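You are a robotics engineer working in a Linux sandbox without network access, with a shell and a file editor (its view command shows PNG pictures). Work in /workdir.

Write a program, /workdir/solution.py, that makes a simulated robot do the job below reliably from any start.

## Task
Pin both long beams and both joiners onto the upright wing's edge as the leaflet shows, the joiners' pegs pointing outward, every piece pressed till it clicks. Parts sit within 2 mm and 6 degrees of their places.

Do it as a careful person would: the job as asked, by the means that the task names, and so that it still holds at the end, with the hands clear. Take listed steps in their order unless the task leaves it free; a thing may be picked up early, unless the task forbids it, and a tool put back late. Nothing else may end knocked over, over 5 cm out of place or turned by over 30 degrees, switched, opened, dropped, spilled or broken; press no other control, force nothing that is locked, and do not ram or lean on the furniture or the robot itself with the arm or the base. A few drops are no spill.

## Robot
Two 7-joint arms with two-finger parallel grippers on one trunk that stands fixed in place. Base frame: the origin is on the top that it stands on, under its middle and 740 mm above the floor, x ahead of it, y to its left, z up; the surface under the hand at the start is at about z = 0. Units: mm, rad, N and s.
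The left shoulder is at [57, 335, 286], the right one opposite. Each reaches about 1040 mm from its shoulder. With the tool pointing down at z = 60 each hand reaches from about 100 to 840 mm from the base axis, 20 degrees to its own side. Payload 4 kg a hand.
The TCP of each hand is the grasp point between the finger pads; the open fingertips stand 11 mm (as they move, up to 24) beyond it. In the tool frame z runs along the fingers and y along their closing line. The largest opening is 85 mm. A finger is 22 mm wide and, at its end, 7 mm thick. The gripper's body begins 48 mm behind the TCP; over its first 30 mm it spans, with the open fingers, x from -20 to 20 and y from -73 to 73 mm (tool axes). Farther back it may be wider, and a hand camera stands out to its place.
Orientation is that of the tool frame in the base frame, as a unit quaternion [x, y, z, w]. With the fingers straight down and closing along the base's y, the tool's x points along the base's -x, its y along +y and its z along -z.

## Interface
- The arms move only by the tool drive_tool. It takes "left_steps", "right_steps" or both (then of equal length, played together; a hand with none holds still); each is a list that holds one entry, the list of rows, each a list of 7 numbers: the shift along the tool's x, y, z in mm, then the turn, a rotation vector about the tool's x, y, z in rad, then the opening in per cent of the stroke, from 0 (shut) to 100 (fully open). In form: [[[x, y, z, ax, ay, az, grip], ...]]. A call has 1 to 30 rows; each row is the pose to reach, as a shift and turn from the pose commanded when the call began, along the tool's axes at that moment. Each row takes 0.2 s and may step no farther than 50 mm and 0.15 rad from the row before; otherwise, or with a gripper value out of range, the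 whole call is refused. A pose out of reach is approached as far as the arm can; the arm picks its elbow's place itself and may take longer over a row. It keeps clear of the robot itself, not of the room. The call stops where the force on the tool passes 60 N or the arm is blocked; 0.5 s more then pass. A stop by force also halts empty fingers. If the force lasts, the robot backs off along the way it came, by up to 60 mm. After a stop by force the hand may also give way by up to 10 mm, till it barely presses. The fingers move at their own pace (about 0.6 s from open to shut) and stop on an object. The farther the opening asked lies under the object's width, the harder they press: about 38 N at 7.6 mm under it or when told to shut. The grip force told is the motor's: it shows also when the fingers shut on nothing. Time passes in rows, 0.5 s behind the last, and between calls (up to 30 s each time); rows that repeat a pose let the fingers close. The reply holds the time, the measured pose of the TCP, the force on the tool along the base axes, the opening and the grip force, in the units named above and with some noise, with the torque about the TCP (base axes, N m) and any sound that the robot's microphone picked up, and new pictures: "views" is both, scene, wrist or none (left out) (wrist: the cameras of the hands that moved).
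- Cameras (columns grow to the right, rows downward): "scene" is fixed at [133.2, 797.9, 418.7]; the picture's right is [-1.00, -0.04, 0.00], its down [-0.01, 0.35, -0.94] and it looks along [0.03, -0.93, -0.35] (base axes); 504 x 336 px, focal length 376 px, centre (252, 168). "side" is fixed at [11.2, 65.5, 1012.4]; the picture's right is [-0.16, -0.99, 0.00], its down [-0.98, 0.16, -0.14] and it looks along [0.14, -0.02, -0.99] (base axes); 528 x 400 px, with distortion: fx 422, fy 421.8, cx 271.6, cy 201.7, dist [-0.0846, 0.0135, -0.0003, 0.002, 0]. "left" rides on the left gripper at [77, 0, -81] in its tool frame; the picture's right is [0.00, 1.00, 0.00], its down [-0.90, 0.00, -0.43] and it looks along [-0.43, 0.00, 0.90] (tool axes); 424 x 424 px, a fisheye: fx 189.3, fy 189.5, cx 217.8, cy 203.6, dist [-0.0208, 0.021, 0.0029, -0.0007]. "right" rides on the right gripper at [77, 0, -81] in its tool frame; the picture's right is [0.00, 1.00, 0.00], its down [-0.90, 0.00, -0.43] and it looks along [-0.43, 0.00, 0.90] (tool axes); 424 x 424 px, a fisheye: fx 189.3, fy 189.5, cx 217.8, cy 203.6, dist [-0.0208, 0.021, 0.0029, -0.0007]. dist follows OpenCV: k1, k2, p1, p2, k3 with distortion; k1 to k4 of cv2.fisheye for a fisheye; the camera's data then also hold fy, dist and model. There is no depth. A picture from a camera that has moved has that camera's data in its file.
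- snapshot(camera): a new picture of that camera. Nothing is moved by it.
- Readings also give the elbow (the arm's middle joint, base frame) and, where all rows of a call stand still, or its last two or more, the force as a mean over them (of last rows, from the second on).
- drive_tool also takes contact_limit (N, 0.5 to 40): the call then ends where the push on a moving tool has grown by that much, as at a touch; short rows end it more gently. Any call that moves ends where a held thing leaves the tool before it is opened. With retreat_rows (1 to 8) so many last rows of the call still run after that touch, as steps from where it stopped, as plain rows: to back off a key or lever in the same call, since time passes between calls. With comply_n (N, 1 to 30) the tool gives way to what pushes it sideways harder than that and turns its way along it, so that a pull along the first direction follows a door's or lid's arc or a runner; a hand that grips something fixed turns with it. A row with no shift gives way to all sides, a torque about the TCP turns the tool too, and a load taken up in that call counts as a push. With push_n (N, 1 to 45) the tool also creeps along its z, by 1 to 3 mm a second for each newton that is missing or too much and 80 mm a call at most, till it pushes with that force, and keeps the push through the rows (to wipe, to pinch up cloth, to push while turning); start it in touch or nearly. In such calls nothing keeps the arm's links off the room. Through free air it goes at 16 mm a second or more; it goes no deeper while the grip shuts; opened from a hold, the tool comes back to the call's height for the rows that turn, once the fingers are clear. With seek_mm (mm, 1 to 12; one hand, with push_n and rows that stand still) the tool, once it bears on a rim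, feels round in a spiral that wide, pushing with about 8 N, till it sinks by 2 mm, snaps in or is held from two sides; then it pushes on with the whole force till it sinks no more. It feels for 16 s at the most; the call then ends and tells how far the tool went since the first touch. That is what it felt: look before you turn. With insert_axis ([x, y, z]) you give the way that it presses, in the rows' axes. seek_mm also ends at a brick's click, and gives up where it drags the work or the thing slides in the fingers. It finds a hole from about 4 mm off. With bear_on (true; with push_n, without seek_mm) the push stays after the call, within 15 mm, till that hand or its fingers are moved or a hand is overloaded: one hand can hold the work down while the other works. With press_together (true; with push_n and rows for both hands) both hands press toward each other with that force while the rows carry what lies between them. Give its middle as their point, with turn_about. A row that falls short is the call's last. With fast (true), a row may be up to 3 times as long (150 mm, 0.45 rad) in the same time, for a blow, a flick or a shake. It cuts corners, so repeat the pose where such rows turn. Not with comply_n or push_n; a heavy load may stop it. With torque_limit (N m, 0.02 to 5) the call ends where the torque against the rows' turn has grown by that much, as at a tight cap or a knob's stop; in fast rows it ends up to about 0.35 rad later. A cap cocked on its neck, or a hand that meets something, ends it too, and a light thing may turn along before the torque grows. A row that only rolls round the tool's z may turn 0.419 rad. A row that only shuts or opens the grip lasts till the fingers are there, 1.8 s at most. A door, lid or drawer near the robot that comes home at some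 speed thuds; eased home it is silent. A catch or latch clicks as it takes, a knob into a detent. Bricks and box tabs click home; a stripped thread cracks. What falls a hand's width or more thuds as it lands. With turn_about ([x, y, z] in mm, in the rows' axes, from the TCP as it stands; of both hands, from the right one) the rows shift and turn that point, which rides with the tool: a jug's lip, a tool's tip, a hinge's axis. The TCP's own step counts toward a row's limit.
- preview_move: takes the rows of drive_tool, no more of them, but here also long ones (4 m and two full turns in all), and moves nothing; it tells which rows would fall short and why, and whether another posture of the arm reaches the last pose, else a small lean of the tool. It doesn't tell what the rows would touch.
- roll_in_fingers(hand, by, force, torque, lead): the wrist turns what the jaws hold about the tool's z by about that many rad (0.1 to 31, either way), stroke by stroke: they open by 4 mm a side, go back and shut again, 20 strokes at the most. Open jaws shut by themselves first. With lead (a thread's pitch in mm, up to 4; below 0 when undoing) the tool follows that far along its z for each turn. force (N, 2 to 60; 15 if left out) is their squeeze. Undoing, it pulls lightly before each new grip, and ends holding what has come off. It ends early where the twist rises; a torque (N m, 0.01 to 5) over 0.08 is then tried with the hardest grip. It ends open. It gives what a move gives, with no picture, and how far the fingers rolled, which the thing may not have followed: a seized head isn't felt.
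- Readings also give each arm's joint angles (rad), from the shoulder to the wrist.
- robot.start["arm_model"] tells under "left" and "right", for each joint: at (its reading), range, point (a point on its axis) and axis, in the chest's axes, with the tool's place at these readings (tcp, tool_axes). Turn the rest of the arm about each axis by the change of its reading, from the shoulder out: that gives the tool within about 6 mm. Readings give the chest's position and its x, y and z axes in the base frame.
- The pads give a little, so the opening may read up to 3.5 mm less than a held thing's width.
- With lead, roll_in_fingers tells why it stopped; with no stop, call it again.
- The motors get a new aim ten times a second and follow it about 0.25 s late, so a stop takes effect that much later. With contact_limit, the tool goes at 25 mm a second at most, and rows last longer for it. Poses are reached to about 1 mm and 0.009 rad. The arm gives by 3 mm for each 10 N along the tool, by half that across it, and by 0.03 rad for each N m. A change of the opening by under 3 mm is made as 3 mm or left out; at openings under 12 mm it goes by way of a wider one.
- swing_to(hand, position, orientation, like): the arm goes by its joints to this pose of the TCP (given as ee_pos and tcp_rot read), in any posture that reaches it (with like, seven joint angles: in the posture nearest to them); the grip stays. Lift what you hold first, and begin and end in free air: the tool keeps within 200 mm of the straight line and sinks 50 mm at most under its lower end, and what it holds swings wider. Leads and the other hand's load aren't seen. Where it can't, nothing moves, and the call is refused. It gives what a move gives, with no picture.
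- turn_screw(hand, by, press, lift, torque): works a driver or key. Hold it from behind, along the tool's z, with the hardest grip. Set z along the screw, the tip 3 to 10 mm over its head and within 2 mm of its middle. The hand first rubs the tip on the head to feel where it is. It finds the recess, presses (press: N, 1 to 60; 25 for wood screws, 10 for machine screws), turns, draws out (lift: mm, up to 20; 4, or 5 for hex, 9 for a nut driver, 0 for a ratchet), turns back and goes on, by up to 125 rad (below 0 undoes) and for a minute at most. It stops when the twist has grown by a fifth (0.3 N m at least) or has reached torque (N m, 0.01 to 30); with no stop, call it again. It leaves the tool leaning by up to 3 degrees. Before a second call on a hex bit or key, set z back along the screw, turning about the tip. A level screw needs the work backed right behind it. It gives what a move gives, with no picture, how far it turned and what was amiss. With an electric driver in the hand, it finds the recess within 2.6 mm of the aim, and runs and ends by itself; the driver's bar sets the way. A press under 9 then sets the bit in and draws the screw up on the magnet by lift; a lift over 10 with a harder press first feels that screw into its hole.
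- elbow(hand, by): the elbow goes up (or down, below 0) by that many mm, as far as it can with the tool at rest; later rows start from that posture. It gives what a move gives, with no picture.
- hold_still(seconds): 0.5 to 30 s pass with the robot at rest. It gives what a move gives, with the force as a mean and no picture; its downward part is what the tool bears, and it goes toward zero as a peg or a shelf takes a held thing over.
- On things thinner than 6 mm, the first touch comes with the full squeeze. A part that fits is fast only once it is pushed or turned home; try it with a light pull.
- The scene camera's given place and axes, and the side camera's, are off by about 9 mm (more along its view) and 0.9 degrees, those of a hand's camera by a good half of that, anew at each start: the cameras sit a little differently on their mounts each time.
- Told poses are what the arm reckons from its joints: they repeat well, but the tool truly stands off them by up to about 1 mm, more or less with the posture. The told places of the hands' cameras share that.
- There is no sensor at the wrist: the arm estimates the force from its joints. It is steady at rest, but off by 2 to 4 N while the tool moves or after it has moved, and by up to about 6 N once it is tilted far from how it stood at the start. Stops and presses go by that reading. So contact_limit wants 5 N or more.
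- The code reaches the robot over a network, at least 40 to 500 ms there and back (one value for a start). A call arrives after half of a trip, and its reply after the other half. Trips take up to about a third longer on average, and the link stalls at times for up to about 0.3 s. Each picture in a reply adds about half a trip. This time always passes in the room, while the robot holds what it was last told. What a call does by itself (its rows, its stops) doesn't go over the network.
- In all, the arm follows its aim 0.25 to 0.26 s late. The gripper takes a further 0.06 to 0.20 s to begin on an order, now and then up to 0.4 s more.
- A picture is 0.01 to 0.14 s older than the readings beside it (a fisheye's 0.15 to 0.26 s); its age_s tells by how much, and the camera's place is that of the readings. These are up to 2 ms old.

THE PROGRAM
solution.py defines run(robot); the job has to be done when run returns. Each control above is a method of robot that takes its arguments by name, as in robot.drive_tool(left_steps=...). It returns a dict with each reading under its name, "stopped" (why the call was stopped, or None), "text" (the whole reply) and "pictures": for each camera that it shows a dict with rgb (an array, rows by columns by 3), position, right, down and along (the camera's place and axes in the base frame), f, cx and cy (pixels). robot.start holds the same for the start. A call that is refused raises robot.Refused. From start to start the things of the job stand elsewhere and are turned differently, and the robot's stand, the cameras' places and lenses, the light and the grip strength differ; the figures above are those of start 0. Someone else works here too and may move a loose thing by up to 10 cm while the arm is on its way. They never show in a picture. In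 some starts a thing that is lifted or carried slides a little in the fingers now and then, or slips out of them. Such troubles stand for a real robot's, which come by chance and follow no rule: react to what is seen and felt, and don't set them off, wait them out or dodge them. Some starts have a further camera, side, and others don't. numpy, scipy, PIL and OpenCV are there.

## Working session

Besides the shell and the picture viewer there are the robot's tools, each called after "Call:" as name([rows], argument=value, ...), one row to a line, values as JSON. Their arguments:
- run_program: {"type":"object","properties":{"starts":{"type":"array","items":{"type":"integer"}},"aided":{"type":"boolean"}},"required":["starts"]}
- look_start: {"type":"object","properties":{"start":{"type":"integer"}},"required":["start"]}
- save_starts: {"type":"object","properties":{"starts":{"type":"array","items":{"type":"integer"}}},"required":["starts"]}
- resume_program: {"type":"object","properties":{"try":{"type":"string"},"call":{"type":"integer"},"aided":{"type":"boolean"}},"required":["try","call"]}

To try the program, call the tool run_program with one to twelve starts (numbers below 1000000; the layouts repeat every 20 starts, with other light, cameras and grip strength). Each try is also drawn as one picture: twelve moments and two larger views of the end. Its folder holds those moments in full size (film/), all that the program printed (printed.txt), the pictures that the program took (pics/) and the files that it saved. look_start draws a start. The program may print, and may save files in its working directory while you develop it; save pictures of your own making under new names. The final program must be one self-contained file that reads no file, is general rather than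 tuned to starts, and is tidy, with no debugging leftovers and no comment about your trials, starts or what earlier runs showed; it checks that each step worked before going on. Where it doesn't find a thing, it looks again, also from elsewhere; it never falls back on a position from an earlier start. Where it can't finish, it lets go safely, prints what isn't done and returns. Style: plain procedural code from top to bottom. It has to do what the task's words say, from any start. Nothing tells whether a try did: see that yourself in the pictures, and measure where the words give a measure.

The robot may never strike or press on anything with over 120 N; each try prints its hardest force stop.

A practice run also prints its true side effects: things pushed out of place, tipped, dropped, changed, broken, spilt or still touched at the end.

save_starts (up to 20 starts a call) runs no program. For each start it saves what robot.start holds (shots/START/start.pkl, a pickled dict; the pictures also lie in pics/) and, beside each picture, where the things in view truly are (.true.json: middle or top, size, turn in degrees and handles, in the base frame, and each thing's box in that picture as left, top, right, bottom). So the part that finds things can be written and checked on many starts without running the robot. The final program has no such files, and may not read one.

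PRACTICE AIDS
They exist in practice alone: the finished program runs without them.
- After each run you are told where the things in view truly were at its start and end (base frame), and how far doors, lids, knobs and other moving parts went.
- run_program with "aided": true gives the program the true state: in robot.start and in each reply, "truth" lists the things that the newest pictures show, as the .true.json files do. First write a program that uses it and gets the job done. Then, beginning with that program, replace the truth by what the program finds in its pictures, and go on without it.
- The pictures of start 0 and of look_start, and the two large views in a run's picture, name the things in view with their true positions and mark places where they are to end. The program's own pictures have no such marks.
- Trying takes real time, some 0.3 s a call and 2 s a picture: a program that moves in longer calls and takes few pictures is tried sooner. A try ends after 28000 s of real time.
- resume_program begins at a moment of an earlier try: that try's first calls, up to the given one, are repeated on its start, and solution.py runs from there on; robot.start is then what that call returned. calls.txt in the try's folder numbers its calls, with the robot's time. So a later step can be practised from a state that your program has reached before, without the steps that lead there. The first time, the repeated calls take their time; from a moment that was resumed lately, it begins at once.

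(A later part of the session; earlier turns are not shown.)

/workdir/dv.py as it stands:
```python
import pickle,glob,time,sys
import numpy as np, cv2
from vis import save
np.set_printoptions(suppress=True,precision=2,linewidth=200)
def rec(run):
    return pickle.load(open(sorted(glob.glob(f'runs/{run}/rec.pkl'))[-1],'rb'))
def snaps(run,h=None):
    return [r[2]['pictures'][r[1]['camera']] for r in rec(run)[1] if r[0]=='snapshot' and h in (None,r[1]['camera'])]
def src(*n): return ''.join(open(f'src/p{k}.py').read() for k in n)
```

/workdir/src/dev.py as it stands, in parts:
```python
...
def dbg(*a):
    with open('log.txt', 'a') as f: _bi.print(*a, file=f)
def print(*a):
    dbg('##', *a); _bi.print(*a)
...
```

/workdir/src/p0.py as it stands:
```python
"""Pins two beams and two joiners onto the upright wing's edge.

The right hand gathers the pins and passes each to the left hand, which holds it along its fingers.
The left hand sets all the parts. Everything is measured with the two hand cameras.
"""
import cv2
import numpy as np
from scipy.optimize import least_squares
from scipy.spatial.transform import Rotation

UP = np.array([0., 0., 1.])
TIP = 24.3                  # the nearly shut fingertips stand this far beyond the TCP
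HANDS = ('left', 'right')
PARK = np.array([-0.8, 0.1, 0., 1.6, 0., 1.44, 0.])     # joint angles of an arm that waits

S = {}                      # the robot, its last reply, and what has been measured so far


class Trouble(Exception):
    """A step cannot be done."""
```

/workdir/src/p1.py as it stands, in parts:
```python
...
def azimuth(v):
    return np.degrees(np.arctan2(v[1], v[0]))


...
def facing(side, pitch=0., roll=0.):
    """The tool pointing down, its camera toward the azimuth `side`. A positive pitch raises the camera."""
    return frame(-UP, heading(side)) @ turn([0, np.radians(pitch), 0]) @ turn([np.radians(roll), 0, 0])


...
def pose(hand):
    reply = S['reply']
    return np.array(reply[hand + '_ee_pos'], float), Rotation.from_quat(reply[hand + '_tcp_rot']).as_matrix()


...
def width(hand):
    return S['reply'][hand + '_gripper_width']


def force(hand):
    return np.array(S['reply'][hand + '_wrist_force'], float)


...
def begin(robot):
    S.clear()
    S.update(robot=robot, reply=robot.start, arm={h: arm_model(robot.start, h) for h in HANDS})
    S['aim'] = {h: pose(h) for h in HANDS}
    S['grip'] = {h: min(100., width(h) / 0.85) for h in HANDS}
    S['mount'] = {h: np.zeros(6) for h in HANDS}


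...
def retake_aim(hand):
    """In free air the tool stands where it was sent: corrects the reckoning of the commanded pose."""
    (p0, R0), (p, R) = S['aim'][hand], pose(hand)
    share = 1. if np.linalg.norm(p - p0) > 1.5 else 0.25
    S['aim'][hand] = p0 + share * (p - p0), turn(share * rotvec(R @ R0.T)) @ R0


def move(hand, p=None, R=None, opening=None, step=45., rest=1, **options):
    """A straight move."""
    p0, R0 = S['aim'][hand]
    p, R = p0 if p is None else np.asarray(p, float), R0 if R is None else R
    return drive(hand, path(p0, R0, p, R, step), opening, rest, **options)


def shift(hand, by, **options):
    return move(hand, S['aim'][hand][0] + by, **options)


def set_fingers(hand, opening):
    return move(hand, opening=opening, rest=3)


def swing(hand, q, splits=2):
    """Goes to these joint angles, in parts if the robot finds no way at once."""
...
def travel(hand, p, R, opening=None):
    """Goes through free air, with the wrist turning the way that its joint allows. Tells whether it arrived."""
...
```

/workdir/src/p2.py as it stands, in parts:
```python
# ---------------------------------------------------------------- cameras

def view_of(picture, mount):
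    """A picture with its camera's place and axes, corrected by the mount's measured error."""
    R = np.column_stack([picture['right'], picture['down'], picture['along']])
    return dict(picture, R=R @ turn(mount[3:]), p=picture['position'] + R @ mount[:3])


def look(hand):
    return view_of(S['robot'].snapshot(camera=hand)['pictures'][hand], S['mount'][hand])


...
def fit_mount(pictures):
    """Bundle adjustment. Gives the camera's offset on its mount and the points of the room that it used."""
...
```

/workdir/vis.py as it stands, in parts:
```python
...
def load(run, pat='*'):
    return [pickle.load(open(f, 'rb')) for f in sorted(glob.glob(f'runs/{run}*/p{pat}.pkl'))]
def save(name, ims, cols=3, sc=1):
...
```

View /workdir/tmp/a.png

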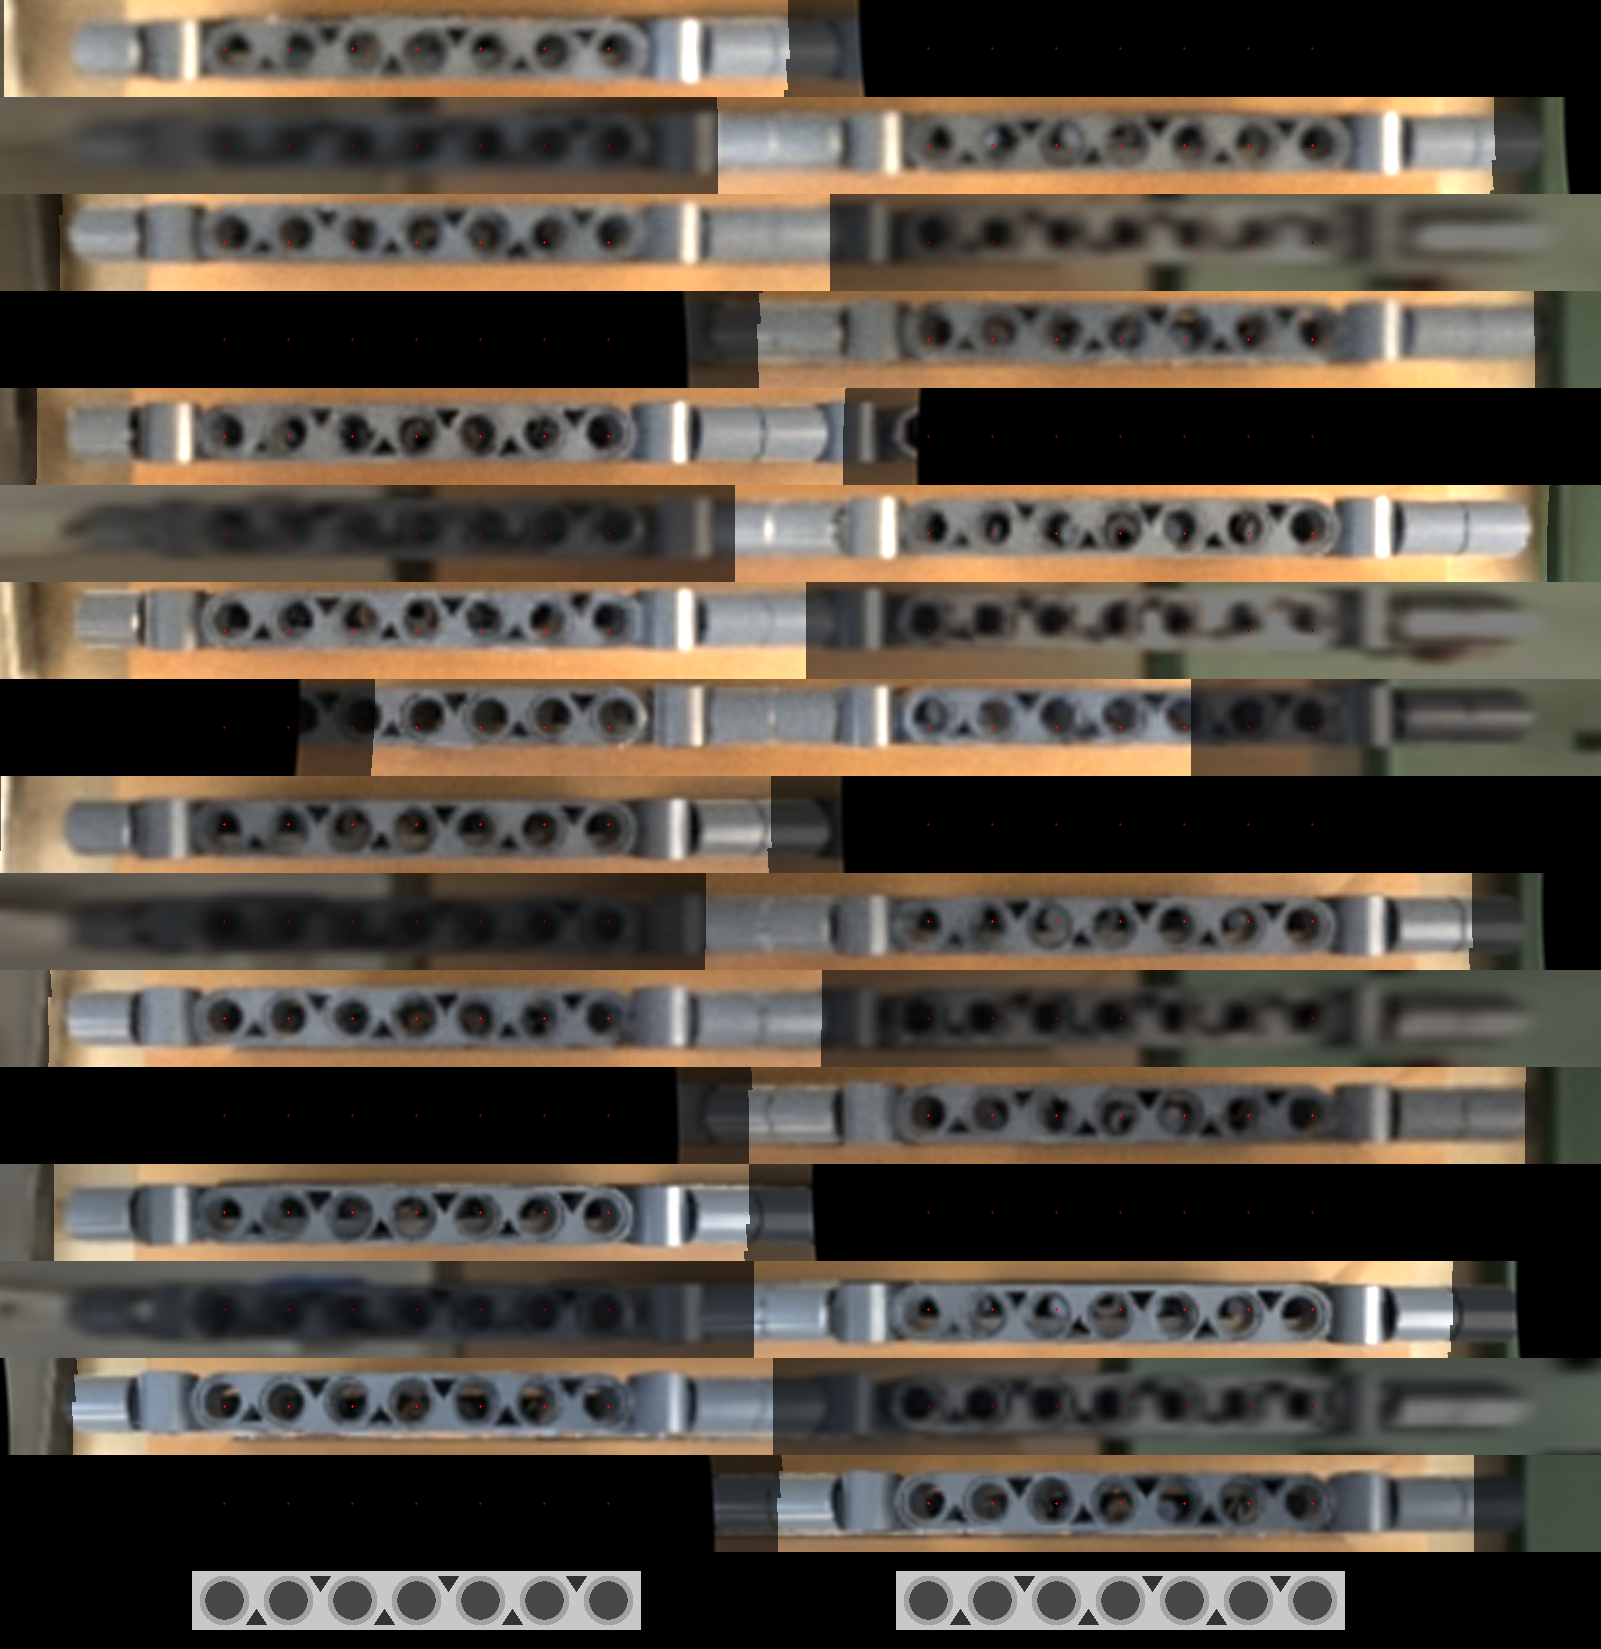

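```bash
cd /workdir && cat > ex9.py <<'E'
def truth(n): return [t for t in S['robot'].snapshot(camera='right')['truth'] if t['name'] == n]
def probe(p, z0, z1, tag):
    h = 'right'
    move(h, [p[0], p[1], z0 + TIP]); retake_aim(h); a = pose(h)[0]
    move(h, [p[0], p[1], z1 + TIP], step=2, contact_limit=6)
    dbg('PROBE', tag, np.round(a[:2] - T[:2], 1), 'tip z %.1f' % (pose(h)[0][2] - TIP), force(h), np.round(pose(h)[0][:2] - a[:2], 1))
    move(h, S['aim'][h][0] * [1, 1, 0] + [0, 0, z0 + TIP]); retake_aim(h)
def run(robot):
    global T
    begin(robot)
    for h in HANDS: move(h, pose(h)[0] * [1, 1, 0] + [0, 0, 400])
    swing('left', PARK); swing('right', np.array([0.9, .2, 0, 1.6, 0, 1.34, 0]))
    h = 'right'
    travel(h, [250, 180, 150], facing(90), 0)
    t = truth('pin tray')[0]; T = np.array(t['centre']); dbg(t)
    probe(T + [0, 0, 0], 24, 0, 'floor')
    probe(T + [24, 0, 0], 24, 0, 'rack')
    probe(T + [58, 30, 0], 24, 0, 'rim')
    probe(T + [90, 30, 0], 24, -4, 'table')
    for x in np.arange(4, 14.1, 0.7):
        probe(T + [x, 0, 0], 22, 0, 'y%.1f' % x)
    dbg(truth('pin tray'))
    travel(h, T + [0, 0, 60], facing(0))
    for x in np.arange(6, 10.1, 0.7):
        probe(T + [x, 0, 0], 22, 0, 'x%.1f' % x)
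    dbg(truth('pin tray'))
    move(h, T + [0, 0, 100])
    for g in (13, 8.5, 0, 10, 7.5, 12, 9, 0):
        set_fingers(h, g); dbg('OPEN', g, width(h))
E
cat src/p0.py src/p1.py ex9.py src/dev.py > solution.py
```

```text
(no output)
```

Call:
run_program(starts=[17], aided=true)

```text
start 17: the program ran to its end; ended at 181 s after 94 calls; force stops 0; side effects: none; picture: runs/015_start17/film.png
truly, at the start (base frame, mm): long pin middle [226.0, 257.0, 8.0], turned 156.0 degrees; long pin middle [196.0, 231.0, 3.0], turned 133.0 degrees; short pin middle [200.0, 329.0, 3.0], turned 60.0 degrees; short pin middle [311.0, 279.0, 8.0], turned -34.0 degrees; short pin middle [232.0, 293.0, 8.0], turned 22.0 degrees; long beam middle [277.0, -279.0, 16.0], turned -98.0 degrees; long beam middle [317.0, -284.0, 16.0], turned -98.0 degrees; joiner middle [245.0, -241.0, 16.0], turned -97.0 degrees; joiner middle [236.0, -310.0, 16.0], turned -97.0 degrees; wing leaflet middle [524.0, 103.0, 133.0], turned -73.0 degrees; upright wing middle [250.0, -10.0, 58.0], turned -90.0 degrees; pin tray middle [270.0, 230.0, 10.0], turned -90.0 degrees; slotted holder middle [250.0, -10.0, 19.0], turned -90.0 degrees; beam tray middle [281.0, -279.0, 7.0], turned -97.0 degrees
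truly, at the end (base frame, mm): long pin middle [230.0, 260.0, 8.0], turned -6.0 degrees; long pin middle [196.0, 231.0, 3.0], turned 133.0 degrees; short pin middle [216.0, 133.0, 3.0], turned -103.0 degrees; short pin middle [200.0, 329.0, 3.0], turned 60.0 degrees; short pin middle [316.0, 284.0, 8.0], turned -34.0 degrees; short pin middle [236.0, 296.0, 8.0], turned 167.0 degrees; long beam middle [277.0, -279.0, 16.0], turned -98.0 degrees; long beam middle [317.0, -284.0, 16.0], turned -98.0 degrees; joiner middle [245.0, -241.0, 16.0], turned -97.0 degrees; joiner middle [236.0, -310.0, 16.0], turned -97.0 degrees; pin tray middle [277.0, 233.0, 10.0], turned -89.0 degrees; upright wing middle [250.0, -10.0, 58.0], turned -90.0 degrees; slotted holder middle [250.0, -10.0, 19.0], turned -90.0 degrees; wing leaflet middle [524.0, 103.0, 133.0], turned -73.0 degrees
```

```bash
cd /workdir && L=$(ls -d runs/* | tail -1)/log.txt; grep -v '^[0-9]' $L | cut -c1-200; grep contact $L | head -2
```

```text
{'name': 'pin tray', 'centre': [270.0, 230.0, 10.0], 'size': [170.0, 120.0, 19.0], 'yaw': -90.0, 'tilt': 0, 'foot_top_z': [0.0, 19.0]}
PROBE floor [1.  0.8] tip z 4.3 [ 1.1 -0.1  1.2] [-0.7 -1. ]
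PROBE rack [23.8  0.3] tip z 18.5 [-0.1 -0.5 -0.2] [-0.1 -0.5]
PROBE rim [58.8 29.4] tip z 8.5 [ 0.8 -0.1  1.1] [-0.2  1.1]
PROBE table [90.1 29.4] tip z -0.7 [ 0.7 -0.3  1.8] [-0.5  0.5]
PROBE y4.0 [3.3 0. ] tip z 4.4 [2.7 0.3 1. ] [0.4 0.8]
PROBE y4.7 [4.8 0.5] tip z 4.3 [0.4 0.2 1.4] [-0.2 -0.6]
PROBE y5.4 [5.4 0. ] tip z 4.4 [-0.2  1.5  0.2] [0.2 0.3]
PROBE y6.1 [6.3 0.2] tip z 4.3 [0.9 0.5 0.5] [-0.2  0. ]
PROBE y6.8 [ 7.1 -0.4] tip z 4.4 [ 0.5 -0.1  1.8] [0.1 0.3]
PROBE y7.5 [8.1 0.1] tip z 4.4 [1.  0.3 0.7] [-0.3  0. ]
PROBE y8.2 [8.8 0.1] tip z 4.3 [-0.1 -0.9  1.3] [-0.7  0. ]
PROBE y8.9 [9.2 0.6] tip z 4.3 [ 0.7 -0.5  1.4] [-0.3 -0.7]
PROBE y9.6 [9.9 0.1] tip z 4.2 [ 0.4 -0.4  0.6] [-0.2  0.2]
PROBE y10.3 [10.7  0.2] tip z 4.5 [ 0.3 -0.2  1.8] [-0.3  0.3]
PROBE y11.0 [11.5  0.3] tip z 4.5 [0.7 0.1 1. ] [-0.7  0.1]
PROBE y11.7 [11.3  0. ] tip z 4.5 [0.  0.4 1. ] [ 0.9 -0.2]
PROBE y12.4 [11.8  0. ] tip z 4.4 [0.6 0.4 0.8] [0.4 0.4]
PROBE y13.1 [13.5  0.2] tip z 4.5 [ 1.3 -0.2  0.3] [-0.3 -0.3]
PROBE y13.8 [14.1  0.4] tip z 4.5 [ 0.5 -0.6  1.1] [-0.2 -0.4]
[{'name': 'pin tray', 'centre': [277.0, 232.0, 10.0], 'size': [170.0, 120.0, 19.0], 'yaw': -89.0, 'tilt': 0, 'foot_top_z': [0.0, 19.0]}]
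PROBE x6.0 [ 6.2 -0.2] tip z 4.4 [0.2 0.5 2.1] [0.1 0. ]
PROBE x6.7 [6.2 0.7] tip z 4.6 [ 1.   0.4 -0.1] [ 0.4 -0.7]
PROBE x7.4 [7.1 0.1] tip z 4.5 [ 0.9 -0.6  0.7] [0.6 0.1]
PROBE x8.1 [8.7 0.3] tip z 4.3 [1.4 0.8 0.5] [-1.  -0.3]
PROBE x8.8 [9.1 0.1] tip z 4.3 [ 0.  -0.2  1.8] [-0.2 -0.4]
PROBE x9.5 [9.2 0. ] tip z 4.3 [1.1 0.9 0.3] [0.4 0.3]
[{'name': 'pin tray', 'centre': [277.0, 233.0, 10.0], 'size': [170.0, 120.0, 19.0], 'yaw': -89.0, 'tilt': 0, 'foot_top_z': [0.0, 19.0]}]
OPEN 13 12.8
OPEN 8.5 8.1
OPEN 0 0.0
OPEN 10 9.9
OPEN 7.5 8.1
OPEN 12 11.9
OPEN 9 8.1
OPEN 0 0.0
9 drR 28 13 [270.3, 229.8, 28.6] F [1.1, -0.1, 1.2] w 0.0 q [1.1, 1.0, -0.2, 1.2, 0.2, 0.9, 0.2] {'contact_limit': 6} stopped in row 13 (right hand): the force on the tool changed by as much as was asked; the commanded pose now lies on the row's line, as far
12 drR 32 13 [293.7, 229.8, 42.8] F [-0.1, -0.5, -0.2] w 0.0 q [1.1, 1.0, -0.2, 1.2, 0.2, 1.0, 0.3] {'contact_limit': 6} stopped in row 6 (right hand): the force on the tool changed by as much as was asked; the commanded pose now lies on the row's line, as far 
```

```bash
cd /workdir && python - <<'E'
s=open('src/p2.py').read()
s=s.replace('''    return view_of(S['robot'].snapshot(camera=hand)['pictures'][hand], S['mount'][hand])
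''','''    picture = S['robot'].snapshot(camera=hand)['pictures'][hand]
    return view_of(dict(picture, opening=width(hand)), S['mount'][hand])
''')
s+='''def aim_camera(hand, p, R, opening=None):
    """Brings the hand's camera to p, the tool's axes being R, and takes a picture."""
    travel(hand, p - R @ CAMERA, R, opening)
    return look(hand)


def calibrate(hand):
    """Measures how the hand's camera sits on its mount. Gives the points of the room seen on the way."""
    sign = 1 if hand == 'left' else -1
    pictures = []
    for side, pitch, roll, offset in ((-90, 0, 0, (20, -25, 0)), (-90, 20, 15, (-15, 10, 15)), (-40, 25, -15, (25, 20, 10)),
                                      (0, 0, 0, (0, 0, -10)), (0, -15, 20, (-25, -30, 0)), (40, 25, 10, (20, 35, 15)),
                                      (90, 20, -15, (-20, 15, 10)), (90, 0, 0, (25, -20, 0))):
        p = (np.array([245., -50, 260]) + offset) * [1, sign, 1]
        pictures.append(aim_camera(hand, p, facing(sign * (side - 60), pitch, sign * roll), 85))
    S['mount'][hand], points = fit_mount(pictures)
    return points


'''
s=s.replace("# ---------------------------------------------------------------- cameras\n","# ---------------------------------------------------------------- cameras\n\nCAMERA = np.array([77., 0., -81.])      # a hand's camera in its tool frame\n\n")
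open('src/p2.py','w').write(s)
E
cat > ex10.py <<'E'
def run(robot):
    begin(robot); D = {}; T = {}
    def note():
        for t in robot.snapshot(camera=h)['truth']:
            if t['name'].endswith('pin'):
                if all(np.linalg.norm(np.subtract(t['centre'], u['centre'])) > 3 for u in T.setdefault('pin', [])): T['pin'].append(t)
            else: T[t['name'], tuple(t['centre'])] = t
    for h in HANDS: move(h, pose(h)[0] * [1, 1, 0] + [0, 0, 400])
    swing('right', PARK); swing('left', np.array([0.7, .2, 0, 1.6, 0, 1.34, 1.5]))
    W = np.array([t for t in robot.start['truth'] if t['name'] == 'upright wing'][0]['centre']) * [1, 1, 0]
    h = 'left'
    D['cloudL'] = calibrate(h); D['statL'] = S['stat']
    R = facing(-90)
    D['wing'] = [aim_camera(h, W + [3, 10, 210], R)] + [aim_camera(h, W + [0, y, 181], R) for y in (48, -40)]
    shift(h, UP * 70)
    D['beams'] = [aim_camera(h, W + [x, -250, 230], R) for x in (0, 60)]; note()
    D['parts'] = []
    for (n, c), t in list(T.items()) if 'pin' not in T else [kv for kv in T.items() if kv[0] != 'pin']:
        if n in ('long beam', 'joiner'):
            D['parts'].append((t, aim_camera(h, np.array(c) * [1, 1, 0] + [0, 0, 125], facing(t['yaw']), 30)))
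    shift(h, UP * 250); swing(h, PARK)
    h = 'right'
    swing(h, np.array([0.7, .2, 0, 1.6, 0, 1.34, -1.5]))
    D['cloudR'] = calibrate(h); D['statR'] = S['stat']
    D['over'] = []
    for x, y in ((-35, 190), (80, 200), (20, 280)):
        D['over'].append(aim_camera(h, W + [x, y, 230], facing(75), 0)); note()
    D['pins'] = []
    for t in T['pin']:
        c = np.array(t['centre']) * [1, 1, 0]; az = azimuth(c - [60, -330, 0]); R = facing(az)
        if c[1] < W[1] + 190: R = facing(az - 150)
        travel(h, c + [0, 0, 230] - R @ CAMERA, R)
        D['pins'].append((t, [aim_camera(h, c + R[:, 1] * s + [0, 0, 130], R) for s in (-22, 22)]))
        shift(h, UP * 100)
    D['mount'] = S['mount']; D['truth'] = T; D['W'] = W
    import pickle; pickle.dump(D, open('D.pkl', 'wb'))
E
cat src/p0.py src/p1.py src/p2.py ex10.py src/dev.py > solution.py
```

```text
(no output)
```

Call:
run_program(starts=[0,1,2,3,4,5,6,7,8,9], aided=true)

```text
start 0: the program ran to its end; ended at 136 s after 107 calls; force stops 0; side effects: none; picture: runs/016_start0/film.png
truly, at the start (base frame, mm): long pin middle [204.0, 258.0, 8.0], turned -167.0 degrees; long pin middle [282.0, 265.0, 3.0], turned 53.0 degrees; short pin middle [167.0, 239.0, 8.0], turned 142.0 degrees; short pin middle [208.0, 314.0, 3.0], turned -134.0 degrees; long beam middle [227.0, -260.0, 16.0], turned -90.0 degrees; long beam middle [267.0, -260.0, 16.0], turned -90.0 degrees; joiner middle [190.0, -226.0, 16.0], turned -90.0 degrees; joiner middle [190.0, -296.0, 16.0], turned -90.0 degrees; wing leaflet middle [485.0, -117.0, 133.0], turned -104.0 degrees; upright wing middle [200.0, -10.0, 58.0], turned -90.0 degrees; slotted holder middle [200.0, -10.0, 19.0], turned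 -90.0 degrees; pin tray middle [210.0, 221.0, 10.0], turned -81.0 degrees; beam tray middle [230.0, -260.0, 7.0], turned -90.0 degrees
truly, at the end (base frame, mm): long pin middle [204.0, 258.0, 8.0], turned -167.0 degrees; long pin middle [331.0, 238.0, 3.0], turned 25.0 degrees; short pin middle [250.0, 198.0, 8.0], turned -28.0 degrees; short pin middle [286.0, 149.0, 7.0], turned 9.0 degrees; short pin middle [167.0, 239.0, 8.0], turned 142.0 degrees; short pin middle [208.0, 314.0, 3.0], turned -134.0 degrees; long beam middle [227.0, -260.0, 16.0], turned -90.0 degrees; long beam middle [267.0, -260.0, 16.0], turned -90.0 degrees; joiner middle [190.0, -226.0, 16.0], turned -90.0 degrees; joiner middle [190.0, -296.0, 16.0], turned -90.0 degrees; pin tray middle [210.0, 221.0, 10.0], turned -81.0 degrees; upright wing middle [200.0, -10.0, 58.0], turned -90.0 degrees; slotted holder middle [200.0, -10.0, 19.0], turned -90.0 degrees; wing leaflet middle [485.0, -117.0, 133.0], turned -104.0 degrees

start 1: the program ran to its end; ended at 144 s after 105 calls; force stops 0; side effects: none; picture: runs/016_start1/film.png
truly, at the start (base frame, mm): long pin middle [210.0, 135.0, 3.0], turned -106.0 degrees; long pin middle [266.0, 277.0, 8.0], turned 49.0 degrees; short pin middle [141.0, 212.0, 3.0], turned -73.0 degrees; long beam middle [226.0, -271.0, 16.0], turned -97.0 degrees; long beam middle [266.0, -275.0, 16.0], turned -97.0 degrees; joiner middle [193.0, -233.0, 16.0], turned -96.0 degrees; joiner middle [186.0, -303.0, 16.0], turned -96.0 degrees; wing leaflet middle [490.0, 32.0, 133.0], turned -73.0 degrees; beam tray middle [229.0, -271.0, 7.0], turned -96.0 degrees; upright wing middle [200.0, -10.0, 58.0], turned -90.0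 degrees; pin tray middle [220.0, 230.0, 10.0], turned -90.0 degrees; slotted holder middle [200.0, -10.0, 19.0], turned -90.0 degrees
truly, at the end (base frame, mm): long pin middle [210.0, 135.0, 3.0], turned -106.0 degrees; long pin middle [266.0, 277.0, 8.0], turned 49.0 degrees; short pin middle [229.0, 168.0, 8.0], turned 135.0 degrees; short pin middle [141.0, 212.0, 3.0], turned -73.0 degrees; long beam middle [226.0, -271.0, 16.0], turned -97.0 degrees; long beam middle [266.0, -275.0, 16.0], turned -97.0 degrees; joiner middle [193.0, -233.0, 16.0], turned -96.0 degrees; joiner middle [186.0, -303.0, 16.0], turned -96.0 degrees; pin tray middle [220.0, 230.0, 10.0], turned -90.0 degrees; upright wing middle [200.0, -10.0, 58.0], turned -90.0 degrees; slotted holder middle [200.0, -10.0, 19.0], turned -90.0 degrees; wing leaflet middle [490.0, 32.0, 133.0], turned -73.0 degrees

start 2: the program ran to its end; ended at 165 s after 105 calls; force stops 0; side effects: none; picture: runs/016_start2/film.png
truly, at the start (base frame, mm): long pin middle [234.0, 75.0, 3.0], turned -52.0 degrees; long pin middle [268.0, 208.0, 8.0], turned 30.0 degrees; short pin middle [184.0, 294.0, 3.0], turned 4.0 degrees; short pin middle [230.0, 216.0, 8.0], turned 25.0 degrees; short pin middle [254.0, 249.0, 8.0], turned 103.0 degrees; short pin middle [162.0, 88.0, 3.0], turned 138.0 degrees; long beam middle [227.0, -310.0, 16.0], turned -90.0 degrees; long beam middle [267.0, -310.0, 16.0], turned -90.0 degrees; joiner middle [190.0, -276.0, 16.0], turned -90.0 degrees; joiner middle [190.0, -346.0, 16.0], turned -90.0 degrees; wing leaflet middle [462.0, -38.0, 133.0], turned -83.0 degrees; upright wing middle [200.0, -60.0, 58.0], turned -90.0 degrees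; pin tray middle [220.0, 180.0, 10.0], turned -90.0 degrees; slotted holder middle [200.0, -60.0, 19.0], turned -90.0 degrees; beam tray middle [230.0, -310.0, 7.0], turned -90.0 degrees
truly, at the end (base frame, mm): long pin middle [234.0, 75.0, 3.0], turned -52.0 degrees; long pin middle [268.0, 208.0, 8.0], turned 30.0 degrees; short pin middle [184.0, 294.0, 3.0], turned 4.0 degrees; short pin middle [230.0, 216.0, 8.0], turned 25.0 degrees; short pin middle [254.0, 249.0, 8.0], turned 103.0 degrees; short pin middle [162.0, 88.0, 3.0], turned 138.0 degrees; long beam middle [227.0, -310.0, 16.0], turned -90.0 degrees; long beam middle [267.0, -310.0, 16.0], turned -90.0 degrees; joiner middle [190.0, -276.0, 16.0], turned -90.0 degrees; joiner middle [190.0, -346.0, 16.0], turned -90.0 degrees; pin tray middle [220.0, 180.0, 10.0], turned -90.0 degrees; upright wing middle [200.0, -60.0, 58.0], turned -90.0 degrees; slotted holder middle [200.0, -60.0, 19.0], turned -90.0 degrees; wing leaflet middle [462.0, -38.0, 133.0], turned -83.0 degrees

start 3: the program ran to its end; ended at 150 s after 105 calls; force stops 0; side effects: none; picture: runs/016_start3/film.png
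truly, at the start (base frame, mm): long pin middle [248.0, 108.0, 8.0], turned -67.0 degrees; long pin middle [223.0, 205.0, 8.0], turned -21.0 degrees; short pin middle [206.0, 228.0, 3.0], turned 143.0 degrees; short pin middle [273.0, 121.0, 8.0], turned -18.0 degrees; short pin middle [223.0, 108.0, 8.0], turned 68.0 degrees; short pin middle [317.0, 149.0, 8.0], turned -92.0 degrees; long beam middle [275.0, -307.0, 16.0], turned -93.0 degrees; long beam middle [315.0, -309.0, 16.0], turned -93.0 degrees; joiner middle [240.0, -271.0, 16.0], turned -93.0 degrees; joiner middle [237.0, -341.0, 16.0], turned -93.0 degrees; wing leaflet middle [534.0, 0.0, 133.0], turned -73.0 degrees; upright wing middle [250.0, -60.0, 58.0], turned -90.0 degrees; pin tray middle [270.0, 180.0, 10.0], turned -90.0 degrees; beam tray middle [279.0, -307.0, 7.0], turned -93.0 degrees; slotted holder middle [250.0, -60.0, 19.0], turned -90.0 degrees
truly, at the end (base frame, mm): long pin middle [248.0, 108.0, 8.0], turned -67.0 degrees; long pin middle [223.0, 205.0, 8.0], turned -21.0 degrees; short pin middle [206.0, 228.0, 3.0], turned 143.0 degrees; short pin middle [273.0, 121.0, 8.0], turned -18.0 degrees; short pin middle [223.0, 108.0, 8.0], turned 68.0 degrees; short pin middle [317.0, 149.0, 8.0], turned -92.0 degrees; long beam middle [275.0, -307.0, 16.0], turned -93.0 degrees; long beam middle [315.0, -309.0, 16.0], turned -93.0 degrees; joiner middle [240.0, -271.0, 16.0], turned -93.0 degrees; joiner middle [237.0, -341.0, 16.0], turned -93.0 degrees; upright wing middle [250.0, -60.0, 58.0], turned -90.0 degrees; pin tray middle [270.0, 180.0, 10.0], turned -90.0 degrees; slotted holder middle [250.0, -60.0, 19.0], turned -90.0 degrees; wing leaflet middle [534.0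, 0.0, 133.0], turned -73.0 degrees; beam tray middle [279.0, -307.0, 7.0], turned -93.0 degrees

start 4: the program ran to its end; ended at 146 s after 106 calls; force stops 0; side effects: none; picture: runs/016_start4/film.png
truly, at the start (base frame, mm): long pin middle [310.0, 265.0, 8.0], turned 7.0 degrees; long pin middle [225.0, 359.0, 8.0], turned -50.0 degrees; long beam middle [276.0, -160.0, 16.0], turned -90.0 degrees; long beam middle [316.0, -160.0, 16.0], turned -90.0 degrees; joiner middle [240.0, -126.0, 16.0], turned -90.0 degrees; joiner middle [240.0, -196.0, 16.0], turned -90.0 degrees; wing leaflet middle [561.0, 43.0, 133.0], turned -79.0 degrees; upright wing middle [250.0, 90.0, 58.0], turned -90.0 degrees; slotted holder middle [250.0, 90.0, 19.0], turned -90.0 degrees; beam tray middle [280.0, -160.0, 7.0], turned -90.0 degrees; pin tray middle [262.0, 326.0, 10.0], turned -93.0 degrees
truly, at the end (base frame, mm): long pin middle [310.0, 265.0, 8.0], turned 7.0 degrees; long pin middle [225.0, 359.0, 8.0], turned -50.0 degrees; short pin middle [266.0, 341.0, 8.0], turned 10.0 degrees; short pin middle [305.0, 328.0, 8.0], turned 30.0 degrees; short pin middle [331.0, 322.0, 3.0], turned 113.0 degrees; long beam middle [276.0, -160.0, 16.0], turned -90.0 degrees; long beam middle [316.0, -160.0, 16.0], turned -90.0 degrees; joiner middle [240.0, -126.0, 16.0], turned -90.0 degrees; joiner middle [240.0, -196.0, 16.0], turned -90.0 degrees; pin tray middle [262.0, 326.0, 10.0], turned -93.0 degrees; upright wing middle [250.0, 90.0, 58.0], turned -90.0 degrees; slotted holder middle [250.0, 90.0, 19.0], turned -90.0 degrees; wing leaflet middle [561.0, 43.0, 133.0], turned -79.0 degrees; beam tray middle [280.0, -160.0,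 7.0], turned -90.0 degrees

start 5: the program ran to its end; ended at 166 s after 105 calls; force stops 0; side effects: none; picture: runs/016_start5/film.png
truly, at the start (base frame, mm): long pin middle [149.0, 219.0, 3.0], turned 166.0 degrees; long pin middle [265.0, 202.0, 8.0], turned 3.0 degrees; short pin middle [178.0, 243.0, 8.0], turned -176.0 degrees; short pin middle [298.0, 187.0, 3.0], turned -112.0 degrees; short pin middle [149.0, 141.0, 3.0], turned 180.0 degrees; short pin middle [152.0, 270.0, 3.0], turned 69.0 degrees; long beam middle [224.0, -339.0, 16.0], turned -100.0 degrees; long beam middle [264.0, -346.0, 16.0], turned -100.0 degrees; joiner middle [194.0, -300.0, 16.0], turned -99.0 degrees; joiner middle [182.0, -369.0, 16.0], turned -99.0 degrees; wing leaflet middle [527.0, -59.0, 133.0], turned -88.0 degrees; pin tray middle [221.0, 193.0, 10.0], turned -91.0 degrees; upright wing middle [200.0, -60.0, 58.0], turned -90.0 degrees; beam tray middle [228.0, -340.0, 7.0], turned -99.0 degrees; slotted holder middle [200.0, -60.0, 19.0], turned -90.0 degrees
truly, at the end (base frame, mm): long pin middle [149.0, 219.0, 3.0], turned 166.0 degrees; long pin middle [265.0, 202.0, 8.0], turned 3.0 degrees; short pin middle [178.0, 243.0, 8.0], turned -176.0 degrees; short pin middle [298.0, 187.0, 3.0], turned -112.0 degrees; short pin middle [152.0, 270.0, 3.0], turned 69.0 degrees; long beam middle [224.0, -339.0, 16.0], turned -100.0 degrees; long beam middle [264.0, -346.0, 16.0], turned -100.0 degrees; joiner middle [194.0, -300.0, 16.0], turned -99.0 degrees; joiner middle [182.0, -369.0, 16.0], turned -99.0 degrees; pin tray middle [221.0, 193.0, 10.0], turned -91.0 degrees; upright wing middle [200.0, -60.0, 58.0], turned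 -90.0 degrees; slotted holder middle [200.0, -60.0, 19.0], turned -90.0 degrees; wing leaflet middle [527.0, -59.0, 133.0], turned -88.0 degrees

start 6: the program ran to its end; ended at 141 s after 105 calls; force stops 0; side effects: none; picture: runs/016_start6/film.png
truly, at the start (base frame, mm): long pin middle [364.0, 314.0, 3.0], turned 156.0 degrees; long pin middle [222.0, 184.0, 3.0], turned -79.0 degrees; long beam middle [277.0, -210.0, 16.0], turned -90.0 degrees; long beam middle [317.0, -210.0, 16.0], turned -90.0 degrees; joiner middle [240.0, -176.0, 16.0], turned -90.0 degrees; joiner middle [240.0, -246.0, 16.0], turned -90.0 degrees; wing leaflet middle [547.0, -11.0, 133.0], turned -86.0 degrees; pin tray middle [270.0, 280.0, 10.0], turned -90.0 degrees; upright wing middle [250.0, 40.0, 58.0], turned -90.0 degrees; slotted holder middle [250.0, 40.0, 19.0], turned -90.0 degrees; beam tray middle [280.0, -210.0, 7.0], turned -90.0 degrees
truly, at the end (base frame, mm): long pin middle [364.0, 314.0, 3.0], turned 156.0 degrees; long pin middle [222.0, 184.0, 3.0], turned -79.0 degrees; short pin middle [219.0, 257.0, 8.0], turned 32.0 degrees; short pin middle [340.0, 393.0, 3.0], turned 122.0 degrees; short pin middle [219.0, 342.0, 8.0], turned 164.0 degrees; long beam middle [277.0, -210.0, 16.0], turned -90.0 degrees; long beam middle [317.0, -210.0, 16.0], turned -90.0 degrees; joiner middle [240.0, -176.0, 16.0], turned -90.0 degrees; joiner middle [240.0, -246.0, 16.0], turned -90.0 degrees; pin tray middle [270.0, 280.0, 10.0], turned -90.0 degrees; upright wing middle [250.0, 40.0, 58.0], turned -90.0 degrees; slotted holder middle [250.0, 40.0, 19.0], turned -90.0 degrees; wing leaflet middle [547.0, -11.0, 133.0],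 turned -86.0 degrees

start 7: the program ran to its end; ended at 150 s after 111 calls; force stops 0; side effects: none; picture: runs/016_start7/film.png
truly, at the start (base frame, mm): long pin middle [265.0, 322.0, 8.0], turned -25.0 degrees; long pin middle [260.0, 276.0, 8.0], turned 108.0 degrees; short pin middle [152.0, 361.0, 3.0], turned -68.0 degrees; long beam middle [227.0, -210.0, 16.0], turned -90.0 degrees; long beam middle [267.0, -210.0, 16.0], turned -90.0 degrees; joiner middle [190.0, -176.0, 16.0], turned -90.0 degrees; joiner middle [190.0, -246.0, 16.0], turned -90.0 degrees; wing leaflet middle [516.0, 39.0, 133.0], turned -85.0 degrees; upright wing middle [200.0, 40.0, 58.0], turned -90.0 degrees; slotted holder middle [200.0, 40.0, 19.0], turned -90.0 degrees
truly, at the end (base frame, mm): long pin middle [265.0, 322.0, 8.0], turned -25.0 degrees; long pin middle [260.0, 276.0, 8.0], turned 108.0 degrees; short pin middle [290.0, 362.0, 3.0], turned -150.0 degrees; short pin middle [230.0, 319.0, 8.0], turned 20.0 degrees; short pin middle [210.0, 217.0, 8.0], turned 93.0 degrees; short pin middle [152.0, 361.0, 3.0], turned -68.0 degrees; long beam middle [227.0, -210.0, 16.0], turned -90.0 degrees; long beam middle [267.0, -210.0, 16.0], turned -90.0 degrees; joiner middle [190.0, -176.0, 16.0], turned -90.0 degrees; joiner middle [190.0, -246.0, 16.0], turned -90.0 degrees; pin tray middle [219.0, 273.0, 10.0], turned -91.0 degrees; upright wing middle [200.0, 40.0, 58.0], turned -90.0 degrees; slotted holder middle [200.0, 40.0, 19.0], turned -90.0 degrees; wing leaflet middle [516.0, 39.0, 133.0], turned -85.0 degrees; beam tray middle [230.0, -210.0, 7.0], turned -90.0 degrees

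start 8: the program ran to its end; ended at 167 s after 106 calls; force stops 0; side effects: none; picture: runs/016_start8/film.png
truly, at the start (base frame, mm): long pin middle [273.0, 269.0, 8.0], turned 106.0 degrees; long pin middle [318.0, 343.0, 10.0], turned -125.0 degrees; short pin middle [177.0, 153.0, 3.0], turned -153.0 degrees; long beam middle [277.0, -210.0, 16.0], turned -90.0 degrees; long beam middle [317.0, -210.0, 16.0], turned -90.0 degrees; joiner middle [240.0, -176.0, 16.0], turned -90.0 degrees; joiner middle [240.0, -246.0, 16.0], turned -90.0 degrees; wing leaflet middle [509.0, 165.0, 133.0], turned -88.0 degrees; upright wing middle [250.0, 40.0, 58.0], turned -90.0 degrees; pin tray middle [275.0, 283.0, 10.0], turned -82.0 degrees; slotted holder middle [250.0, 40.0, 19.0], turned -90.0 degrees; beam tray middle [280.0, -210.0, 7.0], turned -90.0 degrees
truly, at the end (base frame, mm): long pin middle [273.0, 269.0, 8.0], turned 106.0 degrees; long pin middle [318.0, 343.0, 10.0], turned -125.0 degrees; short pin middle [183.0, 302.0, 3.0], turned 120.0 degrees; short pin middle [272.0, 353.0, 8.0], turned 52.0 degrees; long beam middle [277.0, -210.0, 16.0], turned -90.0 degrees; long beam middle [317.0, -210.0, 16.0], turned -90.0 degrees; joiner middle [240.0, -176.0, 16.0], turned -90.0 degrees; joiner middle [240.0, -246.0, 16.0], turned -90.0 degrees; pin tray middle [275.0, 283.0, 10.0], turned -82.0 degrees; upright wing middle [250.0, 40.0, 58.0], turned -90.0 degrees; wing leaflet middle [509.0, 165.0, 133.0], turned -88.0 degrees; slotted holder middle [250.0, 40.0, 19.0], turned -90.0 degrees

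start 9: the program ran to its end; ended at 163 s after 105 calls; force stops 0; side effects: none; picture: runs/016_start9/film.png
truly, at the start (base frame, mm): long pin middle [289.0, 287.0, 3.0], turned 52.0 degrees; long pin middle [203.0, 274.0, 3.0], turned 146.0 degrees; short pin middle [222.0, 219.0, 8.0], turned -110.0 degrees; short pin middle [245.0, 89.0, 3.0], turned 133.0 degrees; short pin middle [273.0, 241.0, 8.0], turned 138.0 degrees; long beam middle [277.0, -310.0, 16.0], turned -90.0 degrees; long beam middle [317.0, -310.0, 16.0], turned -90.0 degrees; joiner middle [240.0, -276.0, 16.0], turned -90.0 degrees; wing leaflet middle [515.0, -104.0, 133.0], turned -101.0 degrees; upright wing middle [250.0, -60.0, 58.0], turned -90.0 degrees; slotted holder middle [250.0, -60.0, 19.0], turned -90.0 degrees; pin tray middle [270.0, 180.0, 10.0], turned -90.0 degrees; beam tray middle [280.0, -310.0, 7.0], turned -90.0 degrees
truly, at the end (base frame, mm): long pin middle [289.0, 287.0, 3.0], turned 52.0 degrees; long pin middle [203.0, 274.0, 3.0], turned 146.0 degrees; short pin middle [222.0, 219.0, 8.0], turned -110.0 degrees; short pin middle [334.0, 265.0, 3.0], turned 173.0 degrees; short pin middle [273.0, 241.0, 8.0], turned 138.0 degrees; long beam middle [277.0, -310.0, 16.0], turned -90.0 degrees; long beam middle [317.0, -310.0, 16.0], turned -90.0 degrees; joiner middle [240.0, -276.0, 16.0], turned -90.0 degrees; joiner middle [240.0, -346.0, 16.0], turned -90.0 degrees; pin tray middle [270.0, 180.0, 10.0], turned -90.0 degrees; upright wing middle [250.0, -60.0, 58.0], turned -90.0 degrees; slotted holder middle [250.0, -60.0, 19.0], turned -90.0 degrees; wing leaflet middle [515.0, -104.0, 133.0], turned -101.0 degrees
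```

```bash
cd /workdir && cat >> dv.py <<'E'
def data(i): return pickle.load(open(sorted(glob.glob(f'runs/*_start{i}/D.pkl'))[-1],'rb'))
def tr(D,name): return [t for k,t in D['truth'].items() if k!='pin' and k[0]==name]
E
cat > t2.py <<'E'
from dv import *
ims=[]
for i in range(10):
    D=data(i); print(i,D['statL'][1],D['statR'][1],D['statL'][0].min(),D['statR'][0].min(),D['mount']['left'][:3],D['mount']['right'][:3])
    im=np.full((450,320,3),255,np.uint8)
    for key in ('cloudL','cloudR'):
        P=D[key]
        for p in P:
            c=(255,0,0) if abs(p[2]-102)<4 and p[0]<330 else (0,0,255) if p[2]>25 else (0,160,0) if p[2]>-10 else (200,200,200)
            cv2.circle(im,(int(p[0]/2),int(225-p[1]/2)),1,c,-1)
        w=P[(abs(P[:,2]-102)<4)&(P[:,0]<330)&(P[:,0]>120)]; print('   ',len(w),np.median(w,0)-D['W'],np.percentile(w[:,1],[2,98])-D['W'][1])
    im[:,-1]=0; ims.append(im)
save('tmp/a.png',ims,5)
E
python t2.py
```

```text
0 0.33 0.25 73 82 [-0.22  3.91 -1.5 ] [-0.18  4.04  4.08]
numpy/_core/fromnumeric.py:3860: RuntimeWarning: Mean of empty slice.
  return _methods._mean(a, axis=axis, dtype=dtype,
numpy/_core/_methods.py:136: RuntimeWarning: invalid value encountered in divide
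  ret = um.true_divide(
Traceback (most recent call last):
  File "/workdir/t2.py", line 11, in <module>
    w=P[(abs(P[:,2]-102)<4)&(P[:,0]<330)&(P[:,0]>120)]; print('   ',len(w),np.median(w,0)-D['W'],np.percentile(w[:,1],[2,98])-D['W'][1])
                                                                                                 ~~~~~~~~~~~~~^^^^^^^^^^^^^^^
IndexError: index -1 is out of bounds for axis 0 with size 0
```

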